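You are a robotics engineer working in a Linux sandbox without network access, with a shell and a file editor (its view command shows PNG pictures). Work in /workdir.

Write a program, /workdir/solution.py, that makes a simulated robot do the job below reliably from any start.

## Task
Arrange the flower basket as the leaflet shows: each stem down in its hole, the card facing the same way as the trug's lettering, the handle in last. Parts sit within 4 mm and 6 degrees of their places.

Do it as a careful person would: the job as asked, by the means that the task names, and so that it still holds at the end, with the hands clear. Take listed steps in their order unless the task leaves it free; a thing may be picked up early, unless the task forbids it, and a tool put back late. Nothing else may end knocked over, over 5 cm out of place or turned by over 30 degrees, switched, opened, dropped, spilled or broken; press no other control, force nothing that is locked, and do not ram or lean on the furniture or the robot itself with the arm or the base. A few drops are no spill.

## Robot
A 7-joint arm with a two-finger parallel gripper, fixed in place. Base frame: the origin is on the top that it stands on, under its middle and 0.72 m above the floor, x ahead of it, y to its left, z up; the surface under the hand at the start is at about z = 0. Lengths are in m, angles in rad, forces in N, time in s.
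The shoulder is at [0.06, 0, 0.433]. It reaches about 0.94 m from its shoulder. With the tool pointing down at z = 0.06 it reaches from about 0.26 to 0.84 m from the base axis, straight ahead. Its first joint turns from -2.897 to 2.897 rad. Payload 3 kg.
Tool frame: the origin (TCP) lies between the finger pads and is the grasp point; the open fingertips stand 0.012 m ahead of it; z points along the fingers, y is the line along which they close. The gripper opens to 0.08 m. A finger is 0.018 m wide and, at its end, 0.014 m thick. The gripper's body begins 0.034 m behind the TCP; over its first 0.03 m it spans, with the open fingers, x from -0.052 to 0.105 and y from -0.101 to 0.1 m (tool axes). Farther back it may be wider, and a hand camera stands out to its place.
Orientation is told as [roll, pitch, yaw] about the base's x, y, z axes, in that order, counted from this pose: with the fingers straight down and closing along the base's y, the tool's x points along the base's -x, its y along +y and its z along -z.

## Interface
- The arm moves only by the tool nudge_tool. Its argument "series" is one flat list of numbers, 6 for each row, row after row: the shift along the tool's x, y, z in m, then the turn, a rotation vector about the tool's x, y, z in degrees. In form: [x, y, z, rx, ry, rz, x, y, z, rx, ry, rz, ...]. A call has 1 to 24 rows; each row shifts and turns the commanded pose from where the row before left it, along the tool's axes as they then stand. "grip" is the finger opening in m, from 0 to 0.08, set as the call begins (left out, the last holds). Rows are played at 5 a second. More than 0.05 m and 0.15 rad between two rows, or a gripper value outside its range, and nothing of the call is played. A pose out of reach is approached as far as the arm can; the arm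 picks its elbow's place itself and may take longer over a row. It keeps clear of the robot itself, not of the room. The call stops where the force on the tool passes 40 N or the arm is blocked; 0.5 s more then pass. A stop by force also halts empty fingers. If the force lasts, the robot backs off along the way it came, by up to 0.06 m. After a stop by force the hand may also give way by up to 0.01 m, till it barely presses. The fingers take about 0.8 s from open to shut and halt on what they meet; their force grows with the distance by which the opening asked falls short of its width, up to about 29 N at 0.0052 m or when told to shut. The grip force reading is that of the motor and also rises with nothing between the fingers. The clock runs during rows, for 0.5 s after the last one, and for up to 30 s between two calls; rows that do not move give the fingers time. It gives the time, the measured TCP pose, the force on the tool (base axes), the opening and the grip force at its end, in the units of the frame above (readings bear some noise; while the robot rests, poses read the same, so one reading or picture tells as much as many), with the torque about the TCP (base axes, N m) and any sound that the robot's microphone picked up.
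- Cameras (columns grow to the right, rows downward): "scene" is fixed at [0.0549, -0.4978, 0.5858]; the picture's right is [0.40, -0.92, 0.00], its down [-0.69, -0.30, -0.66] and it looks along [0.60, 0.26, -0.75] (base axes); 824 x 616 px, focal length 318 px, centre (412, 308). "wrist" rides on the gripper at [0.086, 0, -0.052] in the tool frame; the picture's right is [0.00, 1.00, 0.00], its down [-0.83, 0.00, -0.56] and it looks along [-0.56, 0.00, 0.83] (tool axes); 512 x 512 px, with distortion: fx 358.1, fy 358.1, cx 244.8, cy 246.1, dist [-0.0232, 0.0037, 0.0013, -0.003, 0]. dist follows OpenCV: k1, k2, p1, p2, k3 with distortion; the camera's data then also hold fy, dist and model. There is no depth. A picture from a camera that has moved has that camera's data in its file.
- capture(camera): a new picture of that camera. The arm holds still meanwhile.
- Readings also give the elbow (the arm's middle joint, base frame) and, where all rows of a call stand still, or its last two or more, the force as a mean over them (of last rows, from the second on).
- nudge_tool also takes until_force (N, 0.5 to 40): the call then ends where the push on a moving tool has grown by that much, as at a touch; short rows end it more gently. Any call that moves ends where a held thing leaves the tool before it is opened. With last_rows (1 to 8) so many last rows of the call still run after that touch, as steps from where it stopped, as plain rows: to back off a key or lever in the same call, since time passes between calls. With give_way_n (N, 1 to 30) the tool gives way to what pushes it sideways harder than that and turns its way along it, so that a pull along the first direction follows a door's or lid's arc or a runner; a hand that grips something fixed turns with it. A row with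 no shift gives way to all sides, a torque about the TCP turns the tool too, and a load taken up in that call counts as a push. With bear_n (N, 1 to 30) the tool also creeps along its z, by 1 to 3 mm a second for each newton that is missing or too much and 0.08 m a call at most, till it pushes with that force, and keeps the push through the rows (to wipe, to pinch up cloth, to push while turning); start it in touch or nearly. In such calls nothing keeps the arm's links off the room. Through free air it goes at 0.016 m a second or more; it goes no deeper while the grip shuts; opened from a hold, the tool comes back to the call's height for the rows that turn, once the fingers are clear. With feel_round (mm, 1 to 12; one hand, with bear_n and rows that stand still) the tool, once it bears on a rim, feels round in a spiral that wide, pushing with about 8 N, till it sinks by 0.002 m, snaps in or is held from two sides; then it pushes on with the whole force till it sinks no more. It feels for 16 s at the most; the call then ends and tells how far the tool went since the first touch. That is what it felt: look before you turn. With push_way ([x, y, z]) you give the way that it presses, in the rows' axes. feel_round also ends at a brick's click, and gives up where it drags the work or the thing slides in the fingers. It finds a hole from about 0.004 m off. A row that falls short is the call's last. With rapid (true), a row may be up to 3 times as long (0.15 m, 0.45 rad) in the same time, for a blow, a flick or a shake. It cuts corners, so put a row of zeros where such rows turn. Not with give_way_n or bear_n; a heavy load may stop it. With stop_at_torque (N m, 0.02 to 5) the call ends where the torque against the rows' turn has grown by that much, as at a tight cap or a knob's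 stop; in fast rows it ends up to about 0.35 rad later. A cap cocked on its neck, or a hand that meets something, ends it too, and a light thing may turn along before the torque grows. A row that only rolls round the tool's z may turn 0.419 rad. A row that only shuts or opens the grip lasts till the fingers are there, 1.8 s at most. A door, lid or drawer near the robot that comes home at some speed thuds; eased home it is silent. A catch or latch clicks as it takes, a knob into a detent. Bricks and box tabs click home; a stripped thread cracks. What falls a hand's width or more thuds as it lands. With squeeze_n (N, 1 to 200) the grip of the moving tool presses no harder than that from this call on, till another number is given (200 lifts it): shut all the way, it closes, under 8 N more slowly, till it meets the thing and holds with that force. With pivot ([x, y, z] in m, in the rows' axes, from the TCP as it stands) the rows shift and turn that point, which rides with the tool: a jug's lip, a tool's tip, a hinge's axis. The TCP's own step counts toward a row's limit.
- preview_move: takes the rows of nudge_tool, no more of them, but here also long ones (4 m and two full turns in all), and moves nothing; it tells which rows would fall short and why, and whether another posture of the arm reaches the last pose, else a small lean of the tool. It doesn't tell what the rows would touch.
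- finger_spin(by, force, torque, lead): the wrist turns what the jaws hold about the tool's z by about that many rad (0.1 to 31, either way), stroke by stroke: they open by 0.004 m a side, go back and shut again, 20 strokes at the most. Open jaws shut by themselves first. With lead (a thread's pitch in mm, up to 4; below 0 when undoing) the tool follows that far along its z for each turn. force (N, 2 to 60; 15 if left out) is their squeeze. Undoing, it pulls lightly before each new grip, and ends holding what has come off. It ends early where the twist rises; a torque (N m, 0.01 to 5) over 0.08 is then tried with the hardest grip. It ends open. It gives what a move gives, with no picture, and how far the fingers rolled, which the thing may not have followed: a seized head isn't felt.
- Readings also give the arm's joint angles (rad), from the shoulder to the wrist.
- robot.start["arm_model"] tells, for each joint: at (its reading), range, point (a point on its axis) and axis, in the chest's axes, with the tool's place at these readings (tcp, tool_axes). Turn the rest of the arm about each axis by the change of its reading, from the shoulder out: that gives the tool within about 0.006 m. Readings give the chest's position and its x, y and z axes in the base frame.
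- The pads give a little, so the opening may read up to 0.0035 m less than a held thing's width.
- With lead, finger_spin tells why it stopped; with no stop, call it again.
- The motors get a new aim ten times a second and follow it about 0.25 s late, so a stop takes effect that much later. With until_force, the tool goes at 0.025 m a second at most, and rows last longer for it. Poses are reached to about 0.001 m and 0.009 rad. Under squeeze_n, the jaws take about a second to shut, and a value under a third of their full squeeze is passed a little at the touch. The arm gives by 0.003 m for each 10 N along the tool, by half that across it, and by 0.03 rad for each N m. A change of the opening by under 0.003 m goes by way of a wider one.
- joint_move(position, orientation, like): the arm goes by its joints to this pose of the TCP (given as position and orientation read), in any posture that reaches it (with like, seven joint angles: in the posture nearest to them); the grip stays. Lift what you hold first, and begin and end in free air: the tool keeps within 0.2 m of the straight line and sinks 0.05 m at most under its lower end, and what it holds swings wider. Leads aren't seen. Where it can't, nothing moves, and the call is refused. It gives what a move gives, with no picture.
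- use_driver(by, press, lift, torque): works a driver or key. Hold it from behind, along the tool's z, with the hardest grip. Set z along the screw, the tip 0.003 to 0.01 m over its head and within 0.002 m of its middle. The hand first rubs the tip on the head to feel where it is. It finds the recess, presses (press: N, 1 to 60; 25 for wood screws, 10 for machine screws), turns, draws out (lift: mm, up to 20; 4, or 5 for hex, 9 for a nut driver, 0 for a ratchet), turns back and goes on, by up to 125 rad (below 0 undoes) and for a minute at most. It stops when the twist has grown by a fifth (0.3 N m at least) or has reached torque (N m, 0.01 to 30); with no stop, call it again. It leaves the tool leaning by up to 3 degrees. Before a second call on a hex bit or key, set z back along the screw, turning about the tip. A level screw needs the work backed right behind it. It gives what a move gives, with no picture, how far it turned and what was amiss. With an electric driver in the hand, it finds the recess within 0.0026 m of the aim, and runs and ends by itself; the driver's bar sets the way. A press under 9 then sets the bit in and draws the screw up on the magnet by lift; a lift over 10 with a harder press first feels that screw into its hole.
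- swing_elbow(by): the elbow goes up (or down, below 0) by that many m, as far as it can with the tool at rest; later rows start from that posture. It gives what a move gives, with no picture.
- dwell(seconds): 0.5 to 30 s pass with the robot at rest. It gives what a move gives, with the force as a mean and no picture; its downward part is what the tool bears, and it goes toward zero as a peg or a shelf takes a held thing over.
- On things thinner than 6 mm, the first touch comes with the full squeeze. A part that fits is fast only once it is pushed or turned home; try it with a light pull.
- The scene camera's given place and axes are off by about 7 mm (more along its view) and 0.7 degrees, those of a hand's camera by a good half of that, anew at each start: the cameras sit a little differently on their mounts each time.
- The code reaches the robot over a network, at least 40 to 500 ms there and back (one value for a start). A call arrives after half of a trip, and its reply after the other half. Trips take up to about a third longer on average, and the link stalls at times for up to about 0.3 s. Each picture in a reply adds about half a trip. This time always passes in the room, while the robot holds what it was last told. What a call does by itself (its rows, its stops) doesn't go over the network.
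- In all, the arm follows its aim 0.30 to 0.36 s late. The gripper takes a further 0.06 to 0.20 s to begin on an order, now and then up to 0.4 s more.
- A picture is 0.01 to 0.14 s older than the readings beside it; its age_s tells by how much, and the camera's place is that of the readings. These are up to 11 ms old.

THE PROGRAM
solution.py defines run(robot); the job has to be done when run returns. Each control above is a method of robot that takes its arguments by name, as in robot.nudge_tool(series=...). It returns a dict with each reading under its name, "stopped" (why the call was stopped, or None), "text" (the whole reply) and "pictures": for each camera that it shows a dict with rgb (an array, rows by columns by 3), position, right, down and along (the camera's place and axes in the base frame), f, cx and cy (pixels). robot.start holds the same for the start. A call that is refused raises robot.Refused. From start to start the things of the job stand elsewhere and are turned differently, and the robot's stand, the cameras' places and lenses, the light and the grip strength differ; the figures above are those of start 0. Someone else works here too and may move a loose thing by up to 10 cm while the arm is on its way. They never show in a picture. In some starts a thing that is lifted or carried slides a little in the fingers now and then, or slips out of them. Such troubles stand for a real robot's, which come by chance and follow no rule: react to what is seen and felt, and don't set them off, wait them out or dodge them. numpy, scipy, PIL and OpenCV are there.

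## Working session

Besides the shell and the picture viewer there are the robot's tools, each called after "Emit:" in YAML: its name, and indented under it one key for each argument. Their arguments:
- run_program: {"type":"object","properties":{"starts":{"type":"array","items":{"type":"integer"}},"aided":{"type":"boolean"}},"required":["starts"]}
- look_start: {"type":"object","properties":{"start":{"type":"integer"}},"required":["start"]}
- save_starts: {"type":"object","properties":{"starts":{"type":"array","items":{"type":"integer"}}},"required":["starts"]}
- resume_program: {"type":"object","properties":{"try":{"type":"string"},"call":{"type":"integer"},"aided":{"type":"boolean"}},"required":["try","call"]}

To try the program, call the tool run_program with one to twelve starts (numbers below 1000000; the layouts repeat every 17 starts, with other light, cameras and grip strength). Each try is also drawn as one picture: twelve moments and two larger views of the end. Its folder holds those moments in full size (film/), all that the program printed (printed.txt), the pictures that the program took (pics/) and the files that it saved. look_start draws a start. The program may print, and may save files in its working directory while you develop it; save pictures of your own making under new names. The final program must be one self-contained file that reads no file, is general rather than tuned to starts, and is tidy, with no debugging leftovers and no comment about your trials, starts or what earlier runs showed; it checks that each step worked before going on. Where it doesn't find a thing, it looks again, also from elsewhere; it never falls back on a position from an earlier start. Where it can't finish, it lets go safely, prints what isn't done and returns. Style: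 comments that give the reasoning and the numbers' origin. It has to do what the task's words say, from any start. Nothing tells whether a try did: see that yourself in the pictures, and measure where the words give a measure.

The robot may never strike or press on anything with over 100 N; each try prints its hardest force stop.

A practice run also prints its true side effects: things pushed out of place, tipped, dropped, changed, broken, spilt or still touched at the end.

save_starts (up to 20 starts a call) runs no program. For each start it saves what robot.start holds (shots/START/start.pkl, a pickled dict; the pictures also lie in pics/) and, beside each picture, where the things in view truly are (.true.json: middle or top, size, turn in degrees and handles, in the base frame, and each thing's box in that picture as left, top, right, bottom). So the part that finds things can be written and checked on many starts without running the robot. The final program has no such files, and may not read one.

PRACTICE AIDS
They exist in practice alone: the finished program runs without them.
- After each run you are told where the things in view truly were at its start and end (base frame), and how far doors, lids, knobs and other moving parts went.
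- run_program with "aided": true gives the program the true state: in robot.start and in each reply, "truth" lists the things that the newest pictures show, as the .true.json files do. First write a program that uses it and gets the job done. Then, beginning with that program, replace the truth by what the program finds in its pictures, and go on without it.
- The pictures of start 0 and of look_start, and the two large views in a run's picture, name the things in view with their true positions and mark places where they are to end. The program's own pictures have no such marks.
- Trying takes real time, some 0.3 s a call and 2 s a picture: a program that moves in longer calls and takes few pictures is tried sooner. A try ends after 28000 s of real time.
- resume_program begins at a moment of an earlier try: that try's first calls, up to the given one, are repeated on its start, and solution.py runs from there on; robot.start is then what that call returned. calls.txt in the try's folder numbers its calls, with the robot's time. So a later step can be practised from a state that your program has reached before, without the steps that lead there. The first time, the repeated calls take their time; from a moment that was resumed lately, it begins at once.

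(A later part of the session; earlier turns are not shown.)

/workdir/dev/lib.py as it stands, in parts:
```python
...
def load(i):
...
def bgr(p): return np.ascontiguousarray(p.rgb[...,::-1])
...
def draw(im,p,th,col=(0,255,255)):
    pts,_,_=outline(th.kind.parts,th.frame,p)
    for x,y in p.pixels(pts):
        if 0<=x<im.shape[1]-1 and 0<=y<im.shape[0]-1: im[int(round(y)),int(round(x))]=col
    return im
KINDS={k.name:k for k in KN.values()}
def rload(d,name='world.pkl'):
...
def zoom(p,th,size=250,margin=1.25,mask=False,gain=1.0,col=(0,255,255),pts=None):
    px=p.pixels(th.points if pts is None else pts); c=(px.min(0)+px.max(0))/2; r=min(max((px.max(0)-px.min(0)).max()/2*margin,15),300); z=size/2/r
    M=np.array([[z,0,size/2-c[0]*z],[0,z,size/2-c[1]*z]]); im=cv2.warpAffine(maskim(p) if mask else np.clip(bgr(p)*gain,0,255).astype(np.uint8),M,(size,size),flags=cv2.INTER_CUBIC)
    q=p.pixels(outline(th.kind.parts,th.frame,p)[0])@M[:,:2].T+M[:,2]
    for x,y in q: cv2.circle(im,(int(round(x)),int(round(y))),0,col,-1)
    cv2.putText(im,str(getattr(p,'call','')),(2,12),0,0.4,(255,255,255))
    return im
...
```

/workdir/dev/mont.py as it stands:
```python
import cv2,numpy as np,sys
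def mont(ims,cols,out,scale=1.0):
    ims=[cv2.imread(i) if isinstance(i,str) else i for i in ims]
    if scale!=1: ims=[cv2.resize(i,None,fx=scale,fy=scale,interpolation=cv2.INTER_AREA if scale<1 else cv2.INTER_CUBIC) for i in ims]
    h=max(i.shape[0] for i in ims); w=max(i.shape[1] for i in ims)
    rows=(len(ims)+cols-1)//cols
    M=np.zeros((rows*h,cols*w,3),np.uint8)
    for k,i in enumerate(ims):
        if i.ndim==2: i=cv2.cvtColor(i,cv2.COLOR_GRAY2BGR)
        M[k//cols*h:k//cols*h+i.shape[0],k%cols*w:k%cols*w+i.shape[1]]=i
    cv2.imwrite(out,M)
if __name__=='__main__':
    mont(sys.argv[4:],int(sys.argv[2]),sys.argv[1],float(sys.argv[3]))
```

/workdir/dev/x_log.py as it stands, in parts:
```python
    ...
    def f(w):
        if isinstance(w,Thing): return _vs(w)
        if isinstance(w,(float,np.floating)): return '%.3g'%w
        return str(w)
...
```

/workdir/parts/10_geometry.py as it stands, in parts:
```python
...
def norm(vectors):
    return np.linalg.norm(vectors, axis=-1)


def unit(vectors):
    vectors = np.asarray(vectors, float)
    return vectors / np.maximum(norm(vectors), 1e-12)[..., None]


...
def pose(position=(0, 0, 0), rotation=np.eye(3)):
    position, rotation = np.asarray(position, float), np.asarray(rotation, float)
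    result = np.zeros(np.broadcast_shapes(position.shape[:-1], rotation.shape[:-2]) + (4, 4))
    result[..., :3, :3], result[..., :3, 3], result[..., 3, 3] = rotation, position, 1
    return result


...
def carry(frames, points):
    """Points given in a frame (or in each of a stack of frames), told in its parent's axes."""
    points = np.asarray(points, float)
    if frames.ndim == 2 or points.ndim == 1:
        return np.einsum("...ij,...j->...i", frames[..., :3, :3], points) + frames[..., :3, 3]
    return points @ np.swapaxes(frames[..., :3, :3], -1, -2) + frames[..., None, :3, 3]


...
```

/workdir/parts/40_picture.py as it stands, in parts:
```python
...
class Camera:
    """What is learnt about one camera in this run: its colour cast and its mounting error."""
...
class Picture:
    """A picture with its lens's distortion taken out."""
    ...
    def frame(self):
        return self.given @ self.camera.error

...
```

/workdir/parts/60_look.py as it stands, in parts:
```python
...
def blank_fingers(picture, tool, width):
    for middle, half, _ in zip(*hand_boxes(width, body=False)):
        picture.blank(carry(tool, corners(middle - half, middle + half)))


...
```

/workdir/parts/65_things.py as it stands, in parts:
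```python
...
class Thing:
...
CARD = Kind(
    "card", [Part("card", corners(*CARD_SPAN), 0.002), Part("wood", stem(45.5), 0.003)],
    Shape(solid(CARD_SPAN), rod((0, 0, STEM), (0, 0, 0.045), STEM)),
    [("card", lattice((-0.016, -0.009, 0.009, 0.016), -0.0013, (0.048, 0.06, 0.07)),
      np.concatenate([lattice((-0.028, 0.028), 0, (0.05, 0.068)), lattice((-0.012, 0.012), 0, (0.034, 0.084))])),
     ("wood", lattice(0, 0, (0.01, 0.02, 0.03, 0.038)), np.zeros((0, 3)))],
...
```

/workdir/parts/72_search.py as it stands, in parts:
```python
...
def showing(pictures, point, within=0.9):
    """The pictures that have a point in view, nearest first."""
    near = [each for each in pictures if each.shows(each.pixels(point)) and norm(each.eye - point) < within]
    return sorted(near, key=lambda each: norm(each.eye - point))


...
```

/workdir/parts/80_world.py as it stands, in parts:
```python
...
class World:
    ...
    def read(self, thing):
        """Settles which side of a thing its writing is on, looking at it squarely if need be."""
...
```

```bash
cd /workdir; grep -v START runs/012_start0/log.txt | cut -c1-260 | head -70; echo; grep -v START runs/012_start4/log.txt | cut -c1-260 | head -90
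```

```text
[0|0|14] PLAN brick in the trug 0.291 <brick [ 0.205 -0.728  0.037] z[-0.  0.  1.] err[-0.1 -0.3 -0. ] dtilt0 dyaw-179.6> 0/w54/z54/o80
[4|18|15] stays <brick [ 0.205 -0.728  0.037] z[-0.  0.  1.] err[-0.1 -0.3 -0. ] dtilt0 dyaw-179.6> <brick [ 0.205 -0.728  0.037] z[-0.  0.  1.] err[-0.2 -0.3 -0. ] dtilt0 dyaw-179.6> 1 0.857 1 0.000218 0.72
[8|26|15] reached <brick [ 0.205 -0.728  0.037] z[-0.  0.  1.] err[-0.2 -0.3 -0. ] dtilt0 dyaw-179.6> [-0.6 -0.6 -0.5] [-0.6  0.6  0.3]
[9|28|15] gripped 0.0538 0.054
[12|32|15] gauge <brick [ 0.176 -0.699  0.136] z[0.02 0.   1.  ] err[-0.4 -0.4  0.3] dtilt1 dyaw0.5> 1.27 1 1 [-0.  -0.4  0.1] [ 1.5  0.5 -0.1] 0.0538
[16|41|18] gauge <brick [ 0.203 -0.426  0.111] z[-0.    0.01  1.  ] err[ 0.5 -1.1 -0.6] dtilt-1 dyaw-0.3> 1.14 0.873 1 [-0.  -0.1 -0.1] [0.4 0.1 0. ] 0.0538
[18|43|19] stays <trug [ 0.238 -0.426  0.025] z[0. 0. 1.] err[-0.2 -1.2  0. ] dtilt0 dyaw-0.3> <trug [ 0.238 -0.426  0.025] z[0. 0. 1.] err[-0.2 -1.2  0. ] dtilt0 dyaw-0.3> 1 0 0 1.24e-16 0.02
[23|49|19] above <brick [ 0.238 -0.427  0.083] z[ 0. -0.  1.] err[-0.1 -0.9 -0.1] dtilt-2 dyaw-0.4>
[25|57|19]   stopped nudge_tool stopped in row 16: the force on the tool changed by as much as was asked; the commanded po [0.4, 0.3, 0.6]
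[25|57|19] felt <brick [ 0.238 -0.426  0.042] z[0.   0.01 1.  ] err[ 0.2 -1.2 -0.5] dtilt-1 dyaw0.6> 0 0 left 0.000528 of 0.038 [0.4 0.3 0.6]
[32|70|21] stays <trug [ 0.238 -0.426  0.025] z[0. 0. 1.] err[-0.2 -1.2  0. ] dtilt0 dyaw-0.3> <trug [ 0.238 -0.426  0.025] z[0. 0. 1.] err[-0.2 -1.3  0. ] dtilt0 dyaw-0.3> 2 0.978 0.856 0.000111 0.661
[32|70|21] stays <brick [ 0.238 -0.426  0.041] z[0. 0. 1.] err[-0.2 -1.3  0. ] dtilt0 dyaw0.7> <brick [ 0.238 -0.426  0.041] z[0. 0. 1.] err[ 0.2 -0.9  0. ] dtilt0 dyaw0.7> 2 0.761 0.568 0.000606 0.96
[32|70|23] PLAN card in hole 3 of the front row 0.123 <card [ 0.279 -0.704  0.045] z[-0.02 -0.    1.  ] err[-0.4 -1.2  0. ] dtilt-1 dyaw0.4> 9/w40/z66/o58
[36|78|24] stays <card [ 0.279 -0.704  0.045] z[-0.02 -0.    1.  ] err[-0.4 -1.2  0. ] dtilt-1 dyaw0.4> <card [ 0.279 -0.704  0.045] z[-0. -0.  1.] err[ 0.3 -1.   0.1] dtilt-2 dyaw0.5> 1 0.608 0.806 0.00141 0.869
[42|88|24] reached <card [ 0.279 -0.704  0.045] z[-0. -0.  1.] err[ 0.3 -1.   0.1] dtilt-2 dyaw0.5> [ 0.2  0.4 -0.3] [0.  0.  0.1]
[43|89|24] gripped 0.0398 0.04
[46|93|24] gauge other 0.895 1.07
[46|93|24] gauge <card [ 0.245 -0.703  0.135] z[-0.11 -0.02  0.99] err[ 4.4  0.7 -1. ] dtilt4 dyaw-0.8> 1.07 0.786 1 [-0.7 -0.1  2.3] [ 0.9 -6.1 -0. ] 0.0398
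[49|100|26] gauge <card [ 0.217 -0.441  0.166] z[ 0.01 -0.    1.  ] err[-0.2  4.1 -2.4] dtilt-4 dyaw0.1> 1.13 0.845 1 [-0.1  0.1 -0. ] [-0.8 -0.2 -0.5] 0.0398
[51|101|27] stays <trug [ 0.238 -0.426  0.025] z[0. 0. 1.] err[-0.2 -1.3  0. ] dtilt0 dyaw-0.3> <trug [ 0.238 -0.425  0.025] z[0. 0. 1.] err[-0.1 -0.4  0. ] dtilt0 dyaw-0.3> 1 0.983 0.692 0.000959 0.576
[51|101|27] stays <brick [ 0.238 -0.425  0.041] z[0. 0. 1.] err[0.3 0.  0. ] dtilt0 dyaw0.7> <brick [ 0.238 -0.425  0.041] z[0. 0. 1.] err[0.2 0.1 0. ] dtilt0 dyaw0.6> 1 1 0.559 0.000188 0.831
[56|108|27] above <card [ 0.24  -0.441  0.111] z[-0.    0.01  1.  ] err[-0.3  3.8 -2. ] dtilt-5 dyaw-0.5>
[57|111|27]   stopped nudge_tool stopped in row 11: the force on the tool changed by as much as was asked; the commanded po [-0.4, 0.0, 0.5]
[57|111|27] felt <card [ 0.24  -0.441  0.105] z[-0.    0.01  1.  ] err[-0.4  3.7 -2.2] dtilt-5 dyaw-0.5> 0 0 left 0.0258 of 0.028 [-0.4  0.   0.5]
[60|114|27] above <card [ 0.239 -0.437  0.111] z[ 0. -0.  1.] err[-0.6  4.4 -2. ] dtilt-5 dyaw-0.4>
[61|117|27]   stopped nudge_tool stopped in row 13: the force on the tool changed by as much as was asked; the commanded po [0.6, 1.0, 0.9]
[61|117|27] felt <card [ 0.239 -0.436  0.103] z[ 0. -0.  1.] err[-0.6  4.5 -2.2] dtilt-5 dyaw-0.4> 1 0 left 0.0238 of 0.028 [0.6 1.  0.9]
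[67|124|27] above <card [ 0.241 -0.444  0.11 ] z[-0.01 -0.    1.  ] err[-0.3  3.9 -2.5] dtilt-4 dyaw0.0>
[68|127|27]   stopped nudge_tool stopped in row 11: the force on the tool changed by as much as was asked; the commanded po [-0.1, 0.7, 0.8]
[68|127|27] felt <card [ 0.24  -0.445  0.105] z[-0.01 -0.    1.  ] err[ 0.4  4.3 -2.2] dtilt-5 dyaw-0.0> -1 0 left 0.0258 of 0.028 [-0.1  0.7  0.8]
[70|130|27] above <card [ 0.236 -0.441  0.111] z[ 0. -0.  1.] err[-0.3  4.  -2. ] dtilt-5 dyaw-0.4>
[71|132|27]   stopped nudge_tool stopped in row 10: the force on the tool changed by as much as was asked; the commanded po [0.3, -0.9, 0.2]
[71|132|27] felt <card [ 0.236 -0.441  0.105] z[ 0. -0.  1.] err[-0.5  4.  -2.2] dtilt-5 dyaw-0.6> 0 1 left 0.0258 of 0.028 [ 0.3 -0.9  0.2]
[76|138|27] above <card [ 0.244 -0.441  0.111] z[ 0. -0.  1.] err[-0.5  4.4 -2.3] dtilt-5 dyaw-0.4>
[77|141|27]   stopped nudge_tool stopped in row 11: the force on the tool changed by as much as was asked; the commanded po [0.6, -0.9, 0.1]
[77|141|27] felt <card [ 0.244 -0.442  0.105] z[ 0. -0.  1.] err[ 0.1  4.4 -2.3] dtilt-5 dyaw-0.4> 0 -1 left 0.0257 of 0.028 [ 0.6 -0.9  0.1]
[83|148|27] above <card [ 0.239 -0.432  0.111] z[ 0. -0.  1.] err[-0.8  4.1 -2.2] dtilt-5 dyaw0.1>
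[85|154|27]   stopped nudge_tool stopped in row 10: the force on the tool changed by as much as was asked; the commanded po [-0.5, -0.6, 1.0]
[85|154|27] felt <card [ 0.239 -0.433  0.086] z[-0.    0.01  1.  ] err[-0.2  4.  -2. ] dtilt-5 dyaw-0.0> 2 0 left 0.00696 of 0.028 [-0.5 -0.6  1. ]
[92|165|29] stays <trug [ 0.238 -0.425  0.025] z[0. 0. 1.] err[-0.1 -0.4  0. ] dtilt0 dyaw-0.3> <trug [ 0.237 -0.426  0.025] z[0. 0. 1.] err[-0.5 -0.7  0. ] dtilt0 dyaw-0.3> 2 0.913 0.676 0.000655 0.528
[92|165|29] stays <brick [ 0.238 -0.425  0.041] z[0. 0. 1.] err[-0.2 -0.3  0. ] dtilt0 dyaw-0.4> <brick [ 0.238 -0.426  0.041] z[0. 0. 1.] err[-0.1 -1.   0. ] dtilt0 dyaw-0.4> 2 0.787 0.519 0.000835 0.872
[94|167|30] stays <card [ 0.239 -0.442  0.079] z[0. 0. 1.] err[-0.5  1.1  0. ] dtilt-2 dyaw-1.3> <card [ 0.24  -0.443  0.079] z[ 0.01 -0.03  1.  ] err[-0.1 -0.4 -0.2] dtilt-0 dyaw0.2> 2 0.816 0.806 0.00325 0.687
[94|167|32] PLAN pink rose in hole 2 of the front row 1.17 <pink rose [ 0.152 -0.257  0.01 ] z[-0.74  0.63  0.24] err[-0.5 -1.1  1.2] dtilt-1> 75/w30/z63/o46
[98|176|33] stays <pink rose [ 0.152 -0.257  0.01 ] z[-0.74  0.63  0.24] err[-0.5 -1.1  1.2] dtilt-1> <pink rose [ 0.152 -0.256  0.01 ] z[-0.74  0.63  0.24] err[0.5 0.1 1.1] dtilt-1> 1 0.902 1 0.0016 0.743
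[101|182|33] reached <pink rose [ 0.152 -0.256  0.01 ] z[-0.74  0.63  0.24] err[0.5 0.1 1.1] dtilt-1> [-0.1 -0.2 -0. ] [ 0.  -0.5 -0.5]
[102|184|33] no grip 0.0135
[104|188|33] MISHAP the fingers did not get the pink rose
[110|204|36] sweep [ 0.13  -0.26   0.015] 160 85
[112|207|36] sweep [ 0.16  -0.26   0.015] 85 6
[112|207|37] stays <trug [ 0.237 -0.426  0.025] z[0. 0. 1.] err[-0.5 -0.7  0. ] dtilt0 dyaw-0.3> <trug [ 0.238 -0.426  0.025] z[0. 0. 1.] err[-0.1 -1.3  0. ] dtilt0 dyaw-0.2> 2 0.977 0.812 0.000816 0.456
[112|207|37] stays <brick [ 0.238 -0.427  0.041] z[0. 0. 1.] err[ 0.3 -1.5  0. ] dtilt0 dyaw-0.3> <brick [ 0.238 -0.426  0.041] z[0. 0. 1.] err[ 0.  -1.5  0. ] dtilt0 dyaw-0.4> 2 0.902 0.484 0.000432 0.677
[112|207|37] stays <daisy [ 0.217 -0.12   0.02 ] z[-0.08 -0.98  0.19] err[-0.7 -1.3 -0.2] dtilt0> <daisy [ 0.219 -0.121  0.02 ] z[-0.09 -0.98  0.19] err[ 0.8 -1.5 -0.2] dtilt0> 2 0.633 1 0.002 0.748
[112|207|37] stays <pink rose [ 0.152 -0.256  0.01 ] z[-0.74  0.63  0.24] err[ 0.5 -0.9  1.1] dtilt-1> <pink rose [ 0.152 -0.257  0.01 ] z[-0.73  0.64  0.24] err[-0.5 -1.9  1.1] dtilt-1> 2 0.944 1 0.00193 0.566
[112|207|39] PLAN pink rose in hole 2 of the front row 1.2 <pink rose [ 0.152 -0.257  0.01 ] z[-0.73  0.64  0.24] err[-0.5 -1.9  1.1] dtilt-1> 75/w30/z63/o46
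[116|217|41] stays <pink rose [ 0.152 -0.257  0.01 ] z[-0.73  0.64  0.24] err[-0.5 -1.9  1.1] dtilt-1> <pink rose [ 0.153 -0.255  0.01 ] z[-0.74  0.63  0.24] err[ 0.9 -0.4  1.1] dtilt-1> 1 0.873 1 0.00258 0.738
[122|226|41] reached <pink rose [ 0.153 -0.255  0.01 ] z[-0.74  0.63  0.24] err[ 0.9 -0.4  1.1] dtilt-1> [-0.3 -0.2  0.8] [ 0.1 -0.5  0.3]
[123|228|41] no grip 0.0139
[125|231|41] MISHAP the fingers did not get the pink rose
[129|242|43] sweep [ 0.13  -0.26   0.015] 160 84
[131|245|43] sweep [ 0.16  -0.26   0.015] 84 5
[131|245|44] stays <trug [ 0.238 -0.426  0.025] z[0. 0. 1.] err[-0.1 -1.3  0. ] dtilt0 dyaw-0.2> <trug [ 0.238 -0.426  0.025] z[0. 0. 1.] err[ 0.  -1.1  0. ] dtilt0 dyaw-0.2> 2 0.972 0.811 0.000254 0.462
[131|245|44] stays <brick [ 0.238 -0.426  0.041] z[0. 0. 1.] err[ 0.2 -1.3  0. ] dtilt0 dyaw-0.4> <brick [ 0.238 -0.426  0.041] z[0. 0. 1.] err[-0.1 -1.3  0. ] dtilt0 dyaw-0.5> 2 0.862 0.49 0.000256 0.677
[131|245|44] stays <daisy [ 0.219 -0.121  0.02 ] z[-0.09 -0.98  0.19] err[ 0.8 -1.5 -0.2] dtilt0> <daisy [ 0.219 -0.121  0.02 ] z[-0.08 -0.98  0.19] err[ 1.2 -1.7 -0.2] dtilt0> 2 0.607 1 0.000656 0.716
[131|245|44] stays <pink rose [ 0.153 -0.255  0.01 ] z[-0.74  0.63  0.24] err[-0.1 -0.4  1.1] dtilt-1> <pink rose [ 0.152 -0.257  0.01 ] z[-0.73  0.64  0.24] err[-0.9 -1.8  1.1] dtilt-1> 2 0.967 1 0.00215 0.571
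[131|245|46] PLAN pink rose in hole 2 of the front row 1.2 <pink rose [ 0.152 -0.257  0.01 ] z[-0.73  0.64  0.24] err[-0.9 -1.8  1.1] dtilt-1> 75/w30/z63/o46
[135|256|48] stays <pink rose [ 0.152 -0.257  0.01 ] z[-0.73  0.64  0.24] err[-0.9 -1.8  1.1] dtilt-1> <pink rose [ 0.153 -0.256  0.01 ] z[-0.74  0.63  0.24] err[ 0.2 -0.5  1.1] dtilt-1> 1 0.881 1 0.00244 0.738
[137|261|48] reached <pink rose [ 0.153 -0.256  0.01 ] z[-0.74  0.63  0.24] err[ 0.2 -0.5  1.1] dtilt-1> [-0.4  0.  -0.5] [-0.5 -0.4  0. ]
[138|262|48] no grip 0.0138
[140|265|48] MISHAP the fingers did not get the pink rose
[146|279|50] sweep [ 0.13  -0.26   0.015] 160 84

[0|0|24] PLAN brick in the trug 0.313 <brick [ 0.703 -0.426  0.037] z[-0.  0.  1.] err[-0.3  0.4  0. ] dtilt0 dyaw-179.7> 0/w54/z54/o80
[4|26|24] stays <brick [ 0.703 -0.426  0.037] z[-0.  0.  1.] err[-0.3  0.4  0. ] dtilt0 dyaw-179.7> <brick [ 0.703 -0.426  0.037] z[-0.  0.  1.] err[-0.2  0.1  0. ] dtilt0 dyaw-179.8> 1 0.79 1 0.000357 0.717
[10|37|24] reached <brick [ 0.703 -0.426  0.037] z[-0.  0.  1.] err[-0.2  0.1  0. ] dtilt0 dyaw-179.8> [0.3 0.6 0.3] [-0.4  0.3  0.1]
[11|39|24] gripped 0.0534 0.054
[14|44|25] gauge <brick [ 0.663 -0.427  0.135] z[-0.   -0.01  1.  ] err[0.3 0.  0.8] dtilt0 dyaw0.2> 1.2 1 1 [-0.  -0.  -0.5] [ 0.  -0.1 -0.5] 0.0534
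[18|53|27] gauge <brick [ 0.553 -0.089  0.174] z[0.01 0.01 1.  ] err[ 0.4 -1.   0.7] dtilt1 dyaw-0.1> 1.12 0.923 1 [-0.  -0.2  0. ] [ 1. -0.  0.] 0.0534
[20|56|28] stays <trug [ 0.554 -0.09   0.025] z[0. 0. 1.] err[-0.2  0.3  0. ] dtilt0 dyaw-0.1> <trug [ 0.554 -0.09   0.025] z[0. 0. 1.] err[-0.2  0.3  0. ] dtilt0 dyaw-0.1> 1 0 0 1.94e-16 0.02
[25|63|28] above <brick [ 0.554 -0.09   0.084] z[0. 0. 1.] err[-0.  -0.9  0.9] dtilt-1 dyaw-0.1>
[27|70|28] felt <brick [ 0.555 -0.09   0.042] z[0. 0. 1.] err[-0.2 -0.7  0.7] dtilt-1 dyaw-0.1> 0 0 left 0.000654 of 0.038 [-0.7  0.5  3.3]
[34|84|30] stays <trug [ 0.554 -0.09   0.025] z[0. 0. 1.] err[-0.2 -0.7  0. ] dtilt0 dyaw-0.1> <trug [ 0.554 -0.09   0.025] z[0. 0. 1.] err[-0.1 -0.6  0. ] dtilt0 dyaw-0.2> 2 0.943 0.851 0.000229 0.656
[34|84|30] stays <brick [ 0.554 -0.09   0.041] z[0. 0. 1.] err[-1.1 -0.6  0. ] dtilt0 dyaw-0.2> <brick [ 0.555 -0.089  0.041] z[0. 0. 1.] err[0.2 0.4 0. ] dtilt0 dyaw-0.2> 2 0.932 0.568 0.00163 0.96
[34|84|32] PLAN card in hole 3 of the front row 0.0848 <card [ 0.74  -0.358  0.045] z[-0.01 -0.01  1.  ] err[-0.  -0.9 -0. ] dtilt-1 dyaw0.1> 9/w40/z66/o58
[39|95|33] stays <card [ 0.74  -0.358  0.045] z[-0.01 -0.01  1.  ] err[-0.  -0.9 -0. ] dtilt-1 dyaw0.1> <card [ 0.74  -0.358  0.045] z[-0.01 -0.01  1.  ] err[ 0.2 -0.6 -0. ] dtilt-1 dyaw0.0> 1 0.633 0.798 0.000678 0.833
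[43|103|33] reached <card [ 0.74  -0.358  0.045] z[-0.01 -0.01  1.  ] err[ 0.2 -0.6 -0. ] dtilt-1 dyaw0.0> [ 0.1 -0.   0.3] [-0.2 -0.2 -0.9]
[44|105|33] gripped 0.0397 0.04
[47|110|33] gauge other 0.904 0.863
[47|110|33] gauge <card [ 0.712 -0.383  0.135] z[-0.   -0.02  1.  ] err[ 0.  -0.   1.2] dtilt-1 dyaw-0.1> 0.904 0.618 1 [-0.8  0.1 -0.7] [-0.8 -0.5 -0.7] 0.0397
[51|119|35] gauge <card [ 0.594 -0.149  0.167] z[-0.  0.  1.] err[0.7 0.5 0.3] dtilt-1 dyaw-0.6> 1 0.706 1 [-0.1 -0.2  0.1] [ 0.2 -0.1  0.2] 0.0397
[53|121|35] stays <trug [ 0.554 -0.09   0.025] z[0. 0. 1.] err[-0.1 -0.6  0. ] dtilt0 dyaw-0.2> <trug [ 0.554 -0.089  0.025] z[0. 0. 1.] err[ 0.5 -0.1  0. ] dtilt0 dyaw-0.1> 1 0.966 0.614 0.000864 0.245
[53|121|35] stays <brick [ 0.556 -0.088  0.041] z[0. 0. 1.] err[0.7 0.9 0. ] dtilt0 dyaw-0.1> <brick [ 0.556 -0.088  0.041] z[0. 0. 1.] err[0.5 0.7 0. ] dtilt0 dyaw-0.3> 1 0.847 0.559 0.000565 0.75
[57|127|35] above <card [ 0.543 -0.098  0.11 ] z[ 0. -0.  1.] err[0.6 0.  0.4] dtilt-1 dyaw-0.1>
[58|130|35]   stopped nudge_tool stopped in row 9: the force on the tool changed by as much as was asked; the commanded pos [-0.9, 0.4, -0.5]
[58|130|35] felt <card [ 0.543 -0.097  0.106] z[-0. -0.  1.] err[ 0.3 -0.2  0.2] dtilt-1 dyaw-0.1> 0 0 left 0.0272 of 0.028 [-0.9  0.4 -0.5]
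[64|138|36] above <card [ 0.546 -0.095  0.111] z[-0.    0.01  1.  ] err[ 0.9 -0.3  0.6] dtilt-1 dyaw-0.1>
[65|140|36]   stopped nudge_tool stopped in row 7: the force on the tool changed by as much as was asked; the commanded pos [-0.3, 0.2, -0.4]
[65|140|36] felt <card [ 0.545 -0.096  0.108] z[-0.    0.01  1.  ] err[0.5 0.  0.5] dtilt-1 dyaw-0.1> 1 0 left 0.0285 of 0.028 [-0.3  0.2 -0.4]
[71|148|36] above <card [ 0.54 -0.1   0.11] z[ 0. -0.  1.] err[0.1 0.2 0.9] dtilt-1 dyaw-0.5>
[73|154|36]   stopped nudge_tool stopped in row 12: the force on the tool changed by as much as was asked; the commanded po [0.0, 0.1, 1.0]
[73|154|36] felt <card [ 0.541 -0.1    0.08 ] z[ 0. -0.  1.] err[ 0.5 -0.1  0.7] dtilt-1 dyaw-0.5> -1 0 left 0.000731 of 0.028 [0.  0.1 1. ]
[80|167|37] stays <trug [ 0.554 -0.089  0.025] z[0. 0. 1.] err[ 0.5 -0.1  0. ] dtilt0 dyaw-0.1> <trug [ 0.554 -0.089  0.025] z[0. 0. 1.] err[ 0.3 -0.   0. ] dtilt0 dyaw-0.1> 2 0.972 0.673 0.00023 0.526
[80|167|37] stays <brick [ 0.555 -0.088  0.041] z[0. 0. 1.] err[1.4 0.7 0. ] dtilt0 dyaw-0.2> <brick [ 0.554 -0.089  0.041] z[0. 0. 1.] err[ 0.3 -0.   0. ] dtilt0 dyaw-0.4> 2 0.787 0.518 0.00154 0.866
[82|170|38] stays <card [ 0.541 -0.098  0.079] z[0. 0. 1.] err[1.3 1.7 0. ] dtilt-1 dyaw-0.2> <card [ 0.54  -0.099  0.079] z[-0.02 -0.01  1.  ] err[ 0.1  1.4 -0. ] dtilt0 dyaw-0.1> 2 0.478 0.807 0.00212 0.525
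[82|170|39] PLAN pink rose in hole 2 of the front row inf None None
[82|170|39] LAY ANEW <pink rose [ 0.222 -0.002  0.01 ] z[-0.82  0.52  0.24] err[-0.2 -0.4  0.1] dtilt-1> 90/w30/z63/o41 2.55
[88|183|41] stays <pink rose [ 0.222 -0.002  0.01 ] z[-0.82  0.52  0.24] err[-0.2 -0.4  0.1] dtilt-1> <pink rose [ 0.222 -0.002  0.01 ] z[-0.82  0.52  0.24] err[-0.2  0.2  0.1] dtilt-1> 1 0.822 1 0.000741 0.842
[91|190|41] reached <pink rose [ 0.222 -0.002  0.01 ] z[-0.82  0.52  0.24] err[-0.2  0.2  0.1] dtilt-1> [-0.5  0.1  0.2] [ 0.4 -0.6  0.1]
[92|192|41] no grip 0.0138
[94|195|41] MISHAP the fingers did not get the pink rose
[95|198|53] sweep [0.25  0.01  0.015] 130 130
[96|212|65] sweep [ 0.22  -0.11   0.015] 40 40
[96|212|76] sweep [0.22  0.13  0.015] 20 20
[96|212|76] PLAN pink rose in hole 2 of the front row inf None None
[96|212|77] LAY ANEW <pink rose [ 0.222 -0.002  0.01 ] z[-0.82  0.52  0.24] err[-0.2  0.2  0.1] dtilt-1> 90/w30/z63/o41 2.51
[99|239|77] stays <pink rose [ 0.222 -0.002  0.01 ] z[-0.82  0.52  0.24] err[-0.2  0.2  0.1] dtilt-1> <pink rose [ 0.222 -0.002  0.01 ] z[-0.82  0.52  0.24] err[-0.1 -0.1  0. ] dtilt-1> 1 0.804 1 0.00037 0.841
[101|244|77] reached <pink rose [ 0.222 -0.002  0.01 ] z[-0.82  0.52  0.24] err[-0.1 -0.1  0. ] dtilt-1> [ 0.3 -0.2 -0.4] [-0.4  0.5  0.4]
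[102|246|77]   SOUND None
[102|246|77] no grip 0.0135
[104|250|77] MISHAP the fingers did not get the pink rose
[105|253|90] sweep [0.25  0.01  0.015] 130 130
[106|268|104] sweep [ 0.22  -0.11   0.015] 40 40
[107|283|120] sweep [0.22  0.13  0.015] 20 20
[107|283|120] PLAN pink rose in hole 2 of the front row inf None None
[107|283|121] LAY ANEW <pink rose [ 0.222 -0.002  0.01 ] z[-0.82  0.52  0.24] err[ 0.9 -0.1 -5. ] dtilt-14> 90/w30/z63/o41 2.49
[111|306|123] stays <pink rose [ 0.222 -0.002  0.01 ] z[-0.82  0.52  0.24] FALSE? dtilt-14> <pink rose [ 0.222 -0.002  0.01 ] z[-0.82  0.52  0.24] FALSE? dtilt-14> 1 0 1 1.13e-14 0.02
[111|306|123] MISHAP the pink rose is no longer where it was
[112|310|137] sweep [0.25  0.01  0.015] 130 130
[113|326|149] sweep [ 0.22  -0.11   0.015] 40 40
[114|338|157] sweep [0.22  0.13  0.015] 20 20
[114|338|157] PLAN pink rose in hole 2 of the front row inf None None
[114|338|158] LAY ANEW <pink rose [ 0.222 -0.002  0.01 ] z[-0.82  0.52  0.24] FALSE? dtilt-14> 90/w30/z63/o41 2.49
[121|364|160] stays <pink rose [ 0.222 -0.002  0.01 ] z[-0.82  0.52  0.24] FALSE? dtilt-14> <pink rose [ 0.222 -0.002  0.01 ] z[-0.82  0.52  0.24] FALSE? dtilt-14> 1 0 1 1.13e-14 0.02
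[121|364|160] MISHAP the pink rose is no longer where it was
[122|368|172] sweep [0.25  0.01  0.015] 130 130
[122|368|184] sweep [ 0.22  -0.11   0.015] 40 40
[122|368|197] sweep [0.22  0.13  0.015] 20 20
[122|368|197] PLAN pink rose in hole 2 of the front row inf None None
[122|368|198] LAY ANEW <pink rose [ 0.222 -0.002  0.01 ] z[-0.82  0.52  0.24] FALSE? dtilt-14> 90/w30/z63/o41 2.49
[125|400|198] stays <pink rose [ 0.222 -0.002  0.01 ] z[-0.82  0.52  0.24] FALSE? dtilt-14> <pink rose [ 0.222 -0.002  0.01 ] z[-0.82  0.52  0.24] FALSE? dtilt-14> 1 0 1 1.13e-14 0.02
[125|400|198] MISHAP the pink rose is no longer where it was
[126|405|212] sweep [0.25  0.01  0.015] 130 130
[127|420|226] sweep [ 0.22  -0.11   0.015] 40 40
[128|435|237] sweep [0.22  0.13  0.015] 20 20
[128|435|237] PLAN pink rose in hole 2 of the front row inf None None
[128|435|238] LAY ANEW <pink rose [ 0.222 -0.002  0.01 ] z[-0.82  0.52  0.24] FALSE? dtilt-14> 90/w30/z63/o41 2.49
[135|463|240] stays <pink rose [ 0.222 -0.002  0.01 ] z[-0.82  0.52  0.24] FALSE? dtilt-14> <pink rose [ 0.222 -0.002  0.01 ] z[-0.82  0.52  0.24] FALSE? dtilt-14> 1 0 1 1.13e-14 0.02
[135|463|240] MISHAP the pink rose is no longer where it was
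[136|467|251] sweep [0.25  0.01  0.015] 130 130
[136|467|262] sweep [ 0.22  -0.11   0.015] 40 40
[136|467|274] sweep [0.22  0.13  0.015] 20 20
[136|467|274] PLAN pink rose in hole 2 of the front row inf None None
[136|467|275] LAY ANEW <pink rose [ 0.222 -0.002  0.01 ] z[-0.82  0.52  0.24] FALSE? dtilt-14> 90/w30/z63/o41 2.49
[139|500|275] stays <pink rose [ 0.222 -0.002  0.01 ] z[-0.82  0.52  0.24] FALSE? dtilt-14> <pink rose [ 0.222 -0.002  0.01 ] z[-0.82  0.52  0.24] FALSE? dtilt-14> 1 0 1 1.13e-14 0.02
[139|500|275] MISHAP the pink rose is no longer where it was
[140|504|289] sweep [0.25  0.01  0.015] 130 130
[141|520|302] sweep [ 0.22  -0.11   0.015] 40 40
[142|534|314] sweep [0.22  0.13  0.015] 20 20
[142|534|314] Traceback (most recent call last):
  File "solution.py", line 2503, in run
    job.build()
    ~~~~~~~~~^^
```

```bash
cd /workdir; ls runs/012_start4 runs/012_start4/film; sed -n '88,112p' runs/012_start4/calls.txt | cut -c1-420; grep -n "thud" -r runs/012_start4/*.txt | cut -c1-400 | head; ls -la --time-style=full-iso runs/012_start0/pics | head -8; ls -la --time-style=full-iso runs/012_start0/pics | tail -2;  ls -la --time-style=full-iso runs/012_start4/pics | tail -2
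```

```text
runs/012_start4:
calls.txt
end.pkl
film
film.png
log.txt
pics
printed.txt
solution.py

runs/012_start4/film:
00_0s.png
01_33s.png
02_61s.png
03_84s.png
04_114s.png
05_138s.png
06_173s.png
07_212s.png
08_283s.png
09_349s.png
10_448s.png
11_534s.png
88 183.3 s capture
89 186.6 s nudge_tool
90 187.9 s nudge_tool
91 190.1 s nudge_tool
92 191.6 s nudge_tool
93 192.8 s nudge_tool
94 195.3 s nudge_tool
95 198.5 s nudge_tool
96 211.7 s nudge_tool
97 236.3 s nudge_tool
98 238.6 s nudge_tool
99 238.8 s capture
100 242.1 s nudge_tool
101 244.4 s nudge_tool
102 245.6 s nudge_tool
103 247.5 s nudge_tool
104 249.8 s nudge_tool
105 253.2 s nudge_tool
106 267.8 s nudge_tool
107 283.2 s nudge_tool
108 299.9 s nudge_tool
109 304.9 s joint_move
110 306.4 s nudge_tool
111 306.6 s capture
112 310.5 s nudge_tool
total 11888
drwxr-xr-x 2 agent agent   4096 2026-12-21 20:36:46.562119887 +0000 .
drwxr-xr-x 4 agent agent   4096 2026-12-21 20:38:53.444620894 +0000 ..
-rw-r--r-- 1 agent agent    199 1970-01-01 00:00:00.000000000 +0000 000_scene.json
-rw-r--r-- 1 agent agent 686107 1970-01-01 00:00:00.000000000 +0000 000_scene.png
-rw-r--r-- 1 agent agent    273 1970-01-01 00:00:00.000000000 +0000 000_wrist.json
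-rw-r--r-- 1 agent agent 310375 1970-01-01 00:00:00.000000000 +0000 000_wrist.png
-rw-r--r-- 1 agent agent    275 1970-01-01 00:00:00.000000000 +0000 006_wrist.json
-rw-r--r-- 1 agent agent    274 1970-01-01 00:00:00.000000000 +0000 271_wrist.json
-rw-r--r-- 1 agent agent 285175 1970-01-01 00:00:00.000000000 +0000 271_wrist.png
-rw-r--r-- 1 agent agent    278 1970-01-01 00:00:00.000000000 +0000 175_wrist.json
-rw-r--r-- 1 agent agent 283945 1970-01-01 00:00:00.000000000 +0000 175_wrist.png
```

View /workdir/runs/012_start4/film.png

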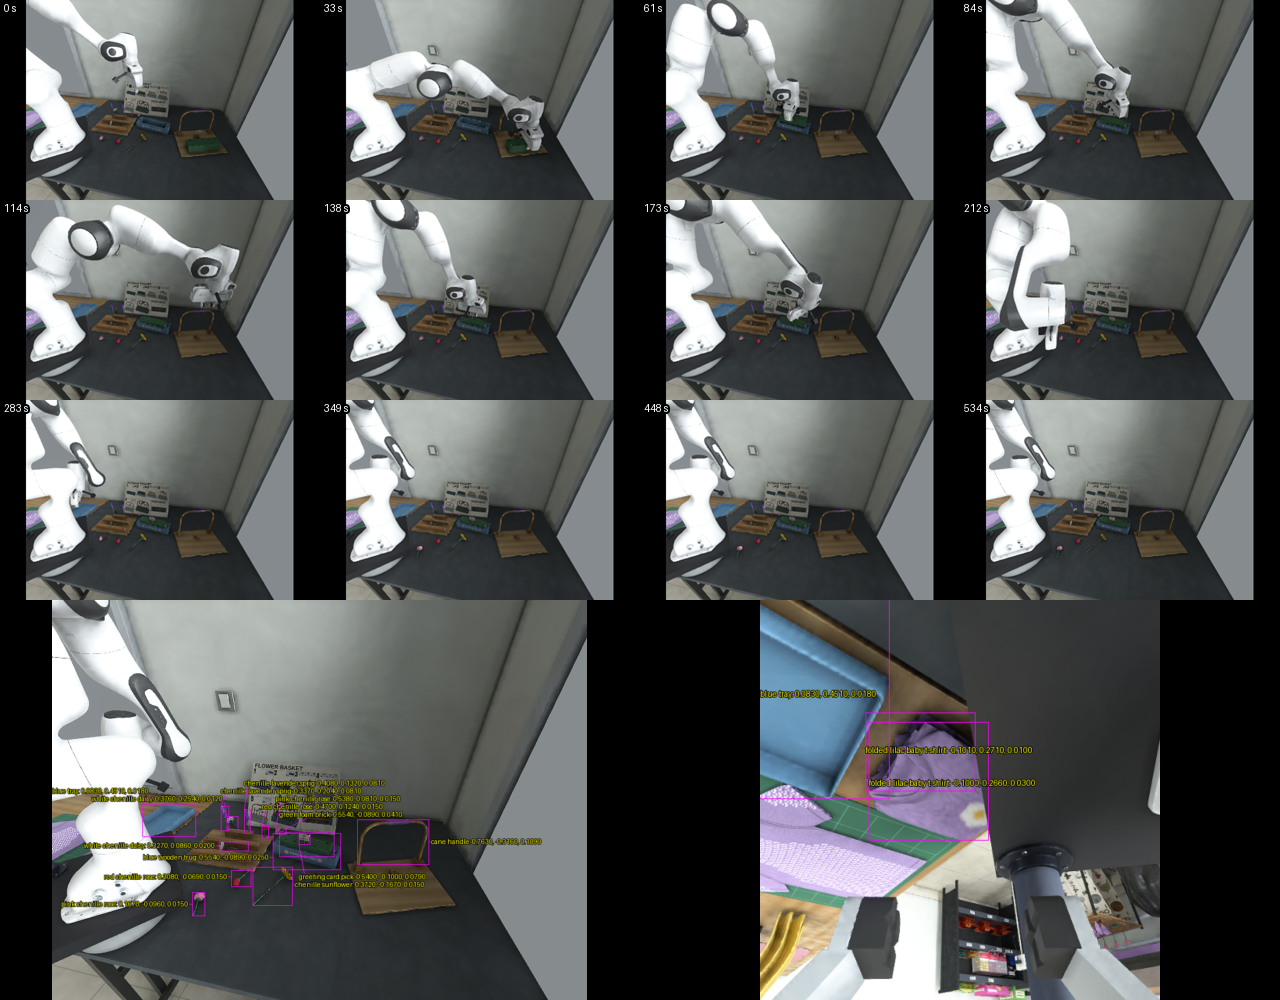

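```bash
cd /workdir; cat >> dev/lib.py <<'EOF'
def wpics(run,name='end.pkl'):
    """pictures by call number"""
    d='/workdir/runs/'+run; W=pickle.load(open(d+'/'+name,'rb')); cam=Camera(); cam.error=W['error']; cam.balance=W['balance']; out={}
    files=sorted(glob.glob(d+'/pics/*_wrist.png'),key=lambda f:int(os.path.basename(f).split('_')[0]))[1:]
    js=[json.load(open(f[:-3]+'json')) for f in files]; i=0
    for m in W['pics']:
        eye=carry(m['tool'],(0.086,0,-0.052))
        while i<len(files) and norm(eye-js[i]['position'])>0.004: i+=1
        if i==len(files): break
        j=dict(js[i]); j['rgb']=cv2.imread(files[i])[...,::-1]; i+=1
        p=Picture(j,cam); p.__dict__.update(m); blank_fingers(p,p.tool,p.width); out[m['call']]=p
    W['things']=[Thing(KINDS[n],f) for n,f in W['things']]
    return out,W
def held_thing(p,kind):
    src=np.concatenate([q.points for q in kind.parts]); dst=carry(p.tool,np.concatenate(p.held))
    R,_=Rotation.align_vectors(dst-dst.mean(0),src-src.mean(0)); R=R.as_matrix(); return Thing(kind,pose(dst.mean(0)-R@src.mean(0),R))
EOF
cat > /tmp/v.py <<'EOF'
exec(open('/workdir/dev/lib.py').read())
ims=[]
for run,calls in (('012_start0',(46,49,51)),('012_start4',(47,51,53))):
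    P,W=wpics(run); print(len(P),len(W['pics']))
    row=[]
    for c in calls:
        p=P[c]; th=held_thing(p,CARD); im=draw(bgr(p).copy(),p,th); im[p.clear==0]//=2; row.append(im)
    ims.append(np.hstack(row))
cv2.imwrite('/workdir/tmp/a.png',np.vstack(ims))
EOF
python3 /tmp/v.py
```

```text
37 37
20 20
```

View /workdir/tmp/a.png

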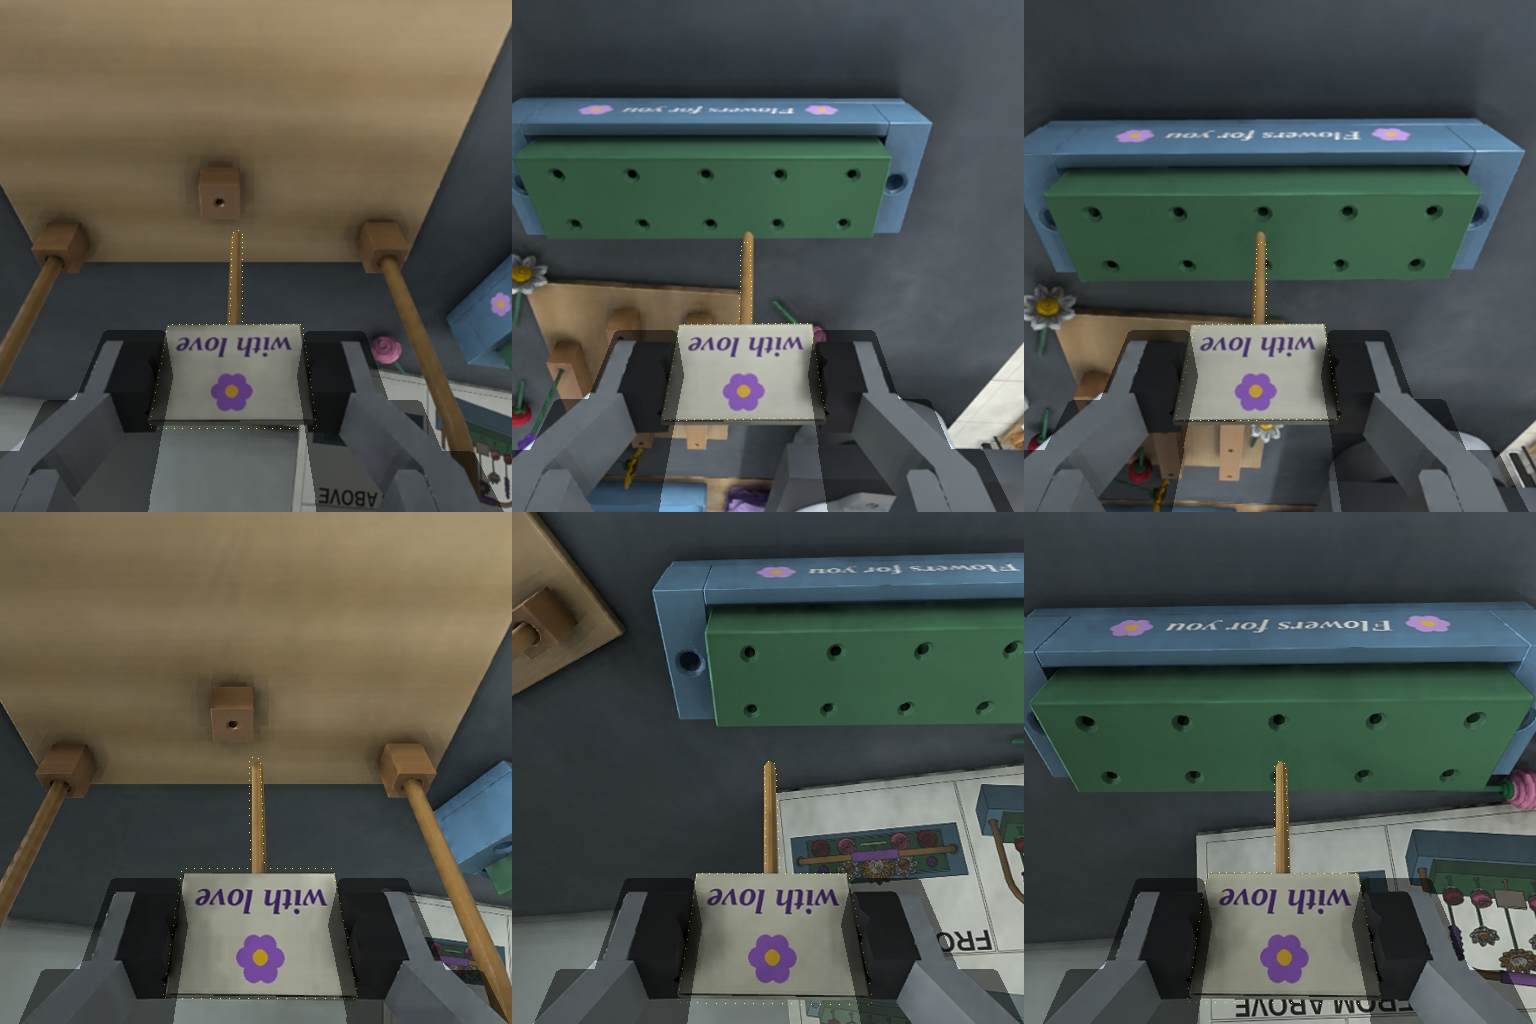

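```bash
cd /workdir; cat > /tmp/v.py <<'EOF'
exec(open('/workdir/dev/lib.py').read())
ims=[]
for run in ('012_start0','012_start4'):
    P,W=wpics(run); th=[t for t in W['things'] if t.kind is CARD][0]
    for c,p in P.items():
        if c>(88 if run[-1]=='0' else 76) and c<(96 if run[-1]=='0' else 84): ims.append(zoom(p,th,380,gain=1.3))
for run in ('011_start0','011_start3','011_start5','011_start7'):
    pics,W=rload(run); th=[t for t in W['things'] if t.kind is CARD][0]
    L=[p for p in showing(pics,th.anchor,0.4) if th.frame[:3,1]@unit(p.eye-th.anchor)>0.1]
    ims+=[zoom(p,th,380,gain=1.3) for p in L[:1]]
print(len(ims)); ims=(ims+[ims[0]*0]*12)[:12]
cv2.imwrite('/workdir/tmp/a.png',np.vstack([np.hstack(ims[i:i+4]) for i in (0,4,8)]))
EOF
python3 /tmp/v.py
```

```text
10
```

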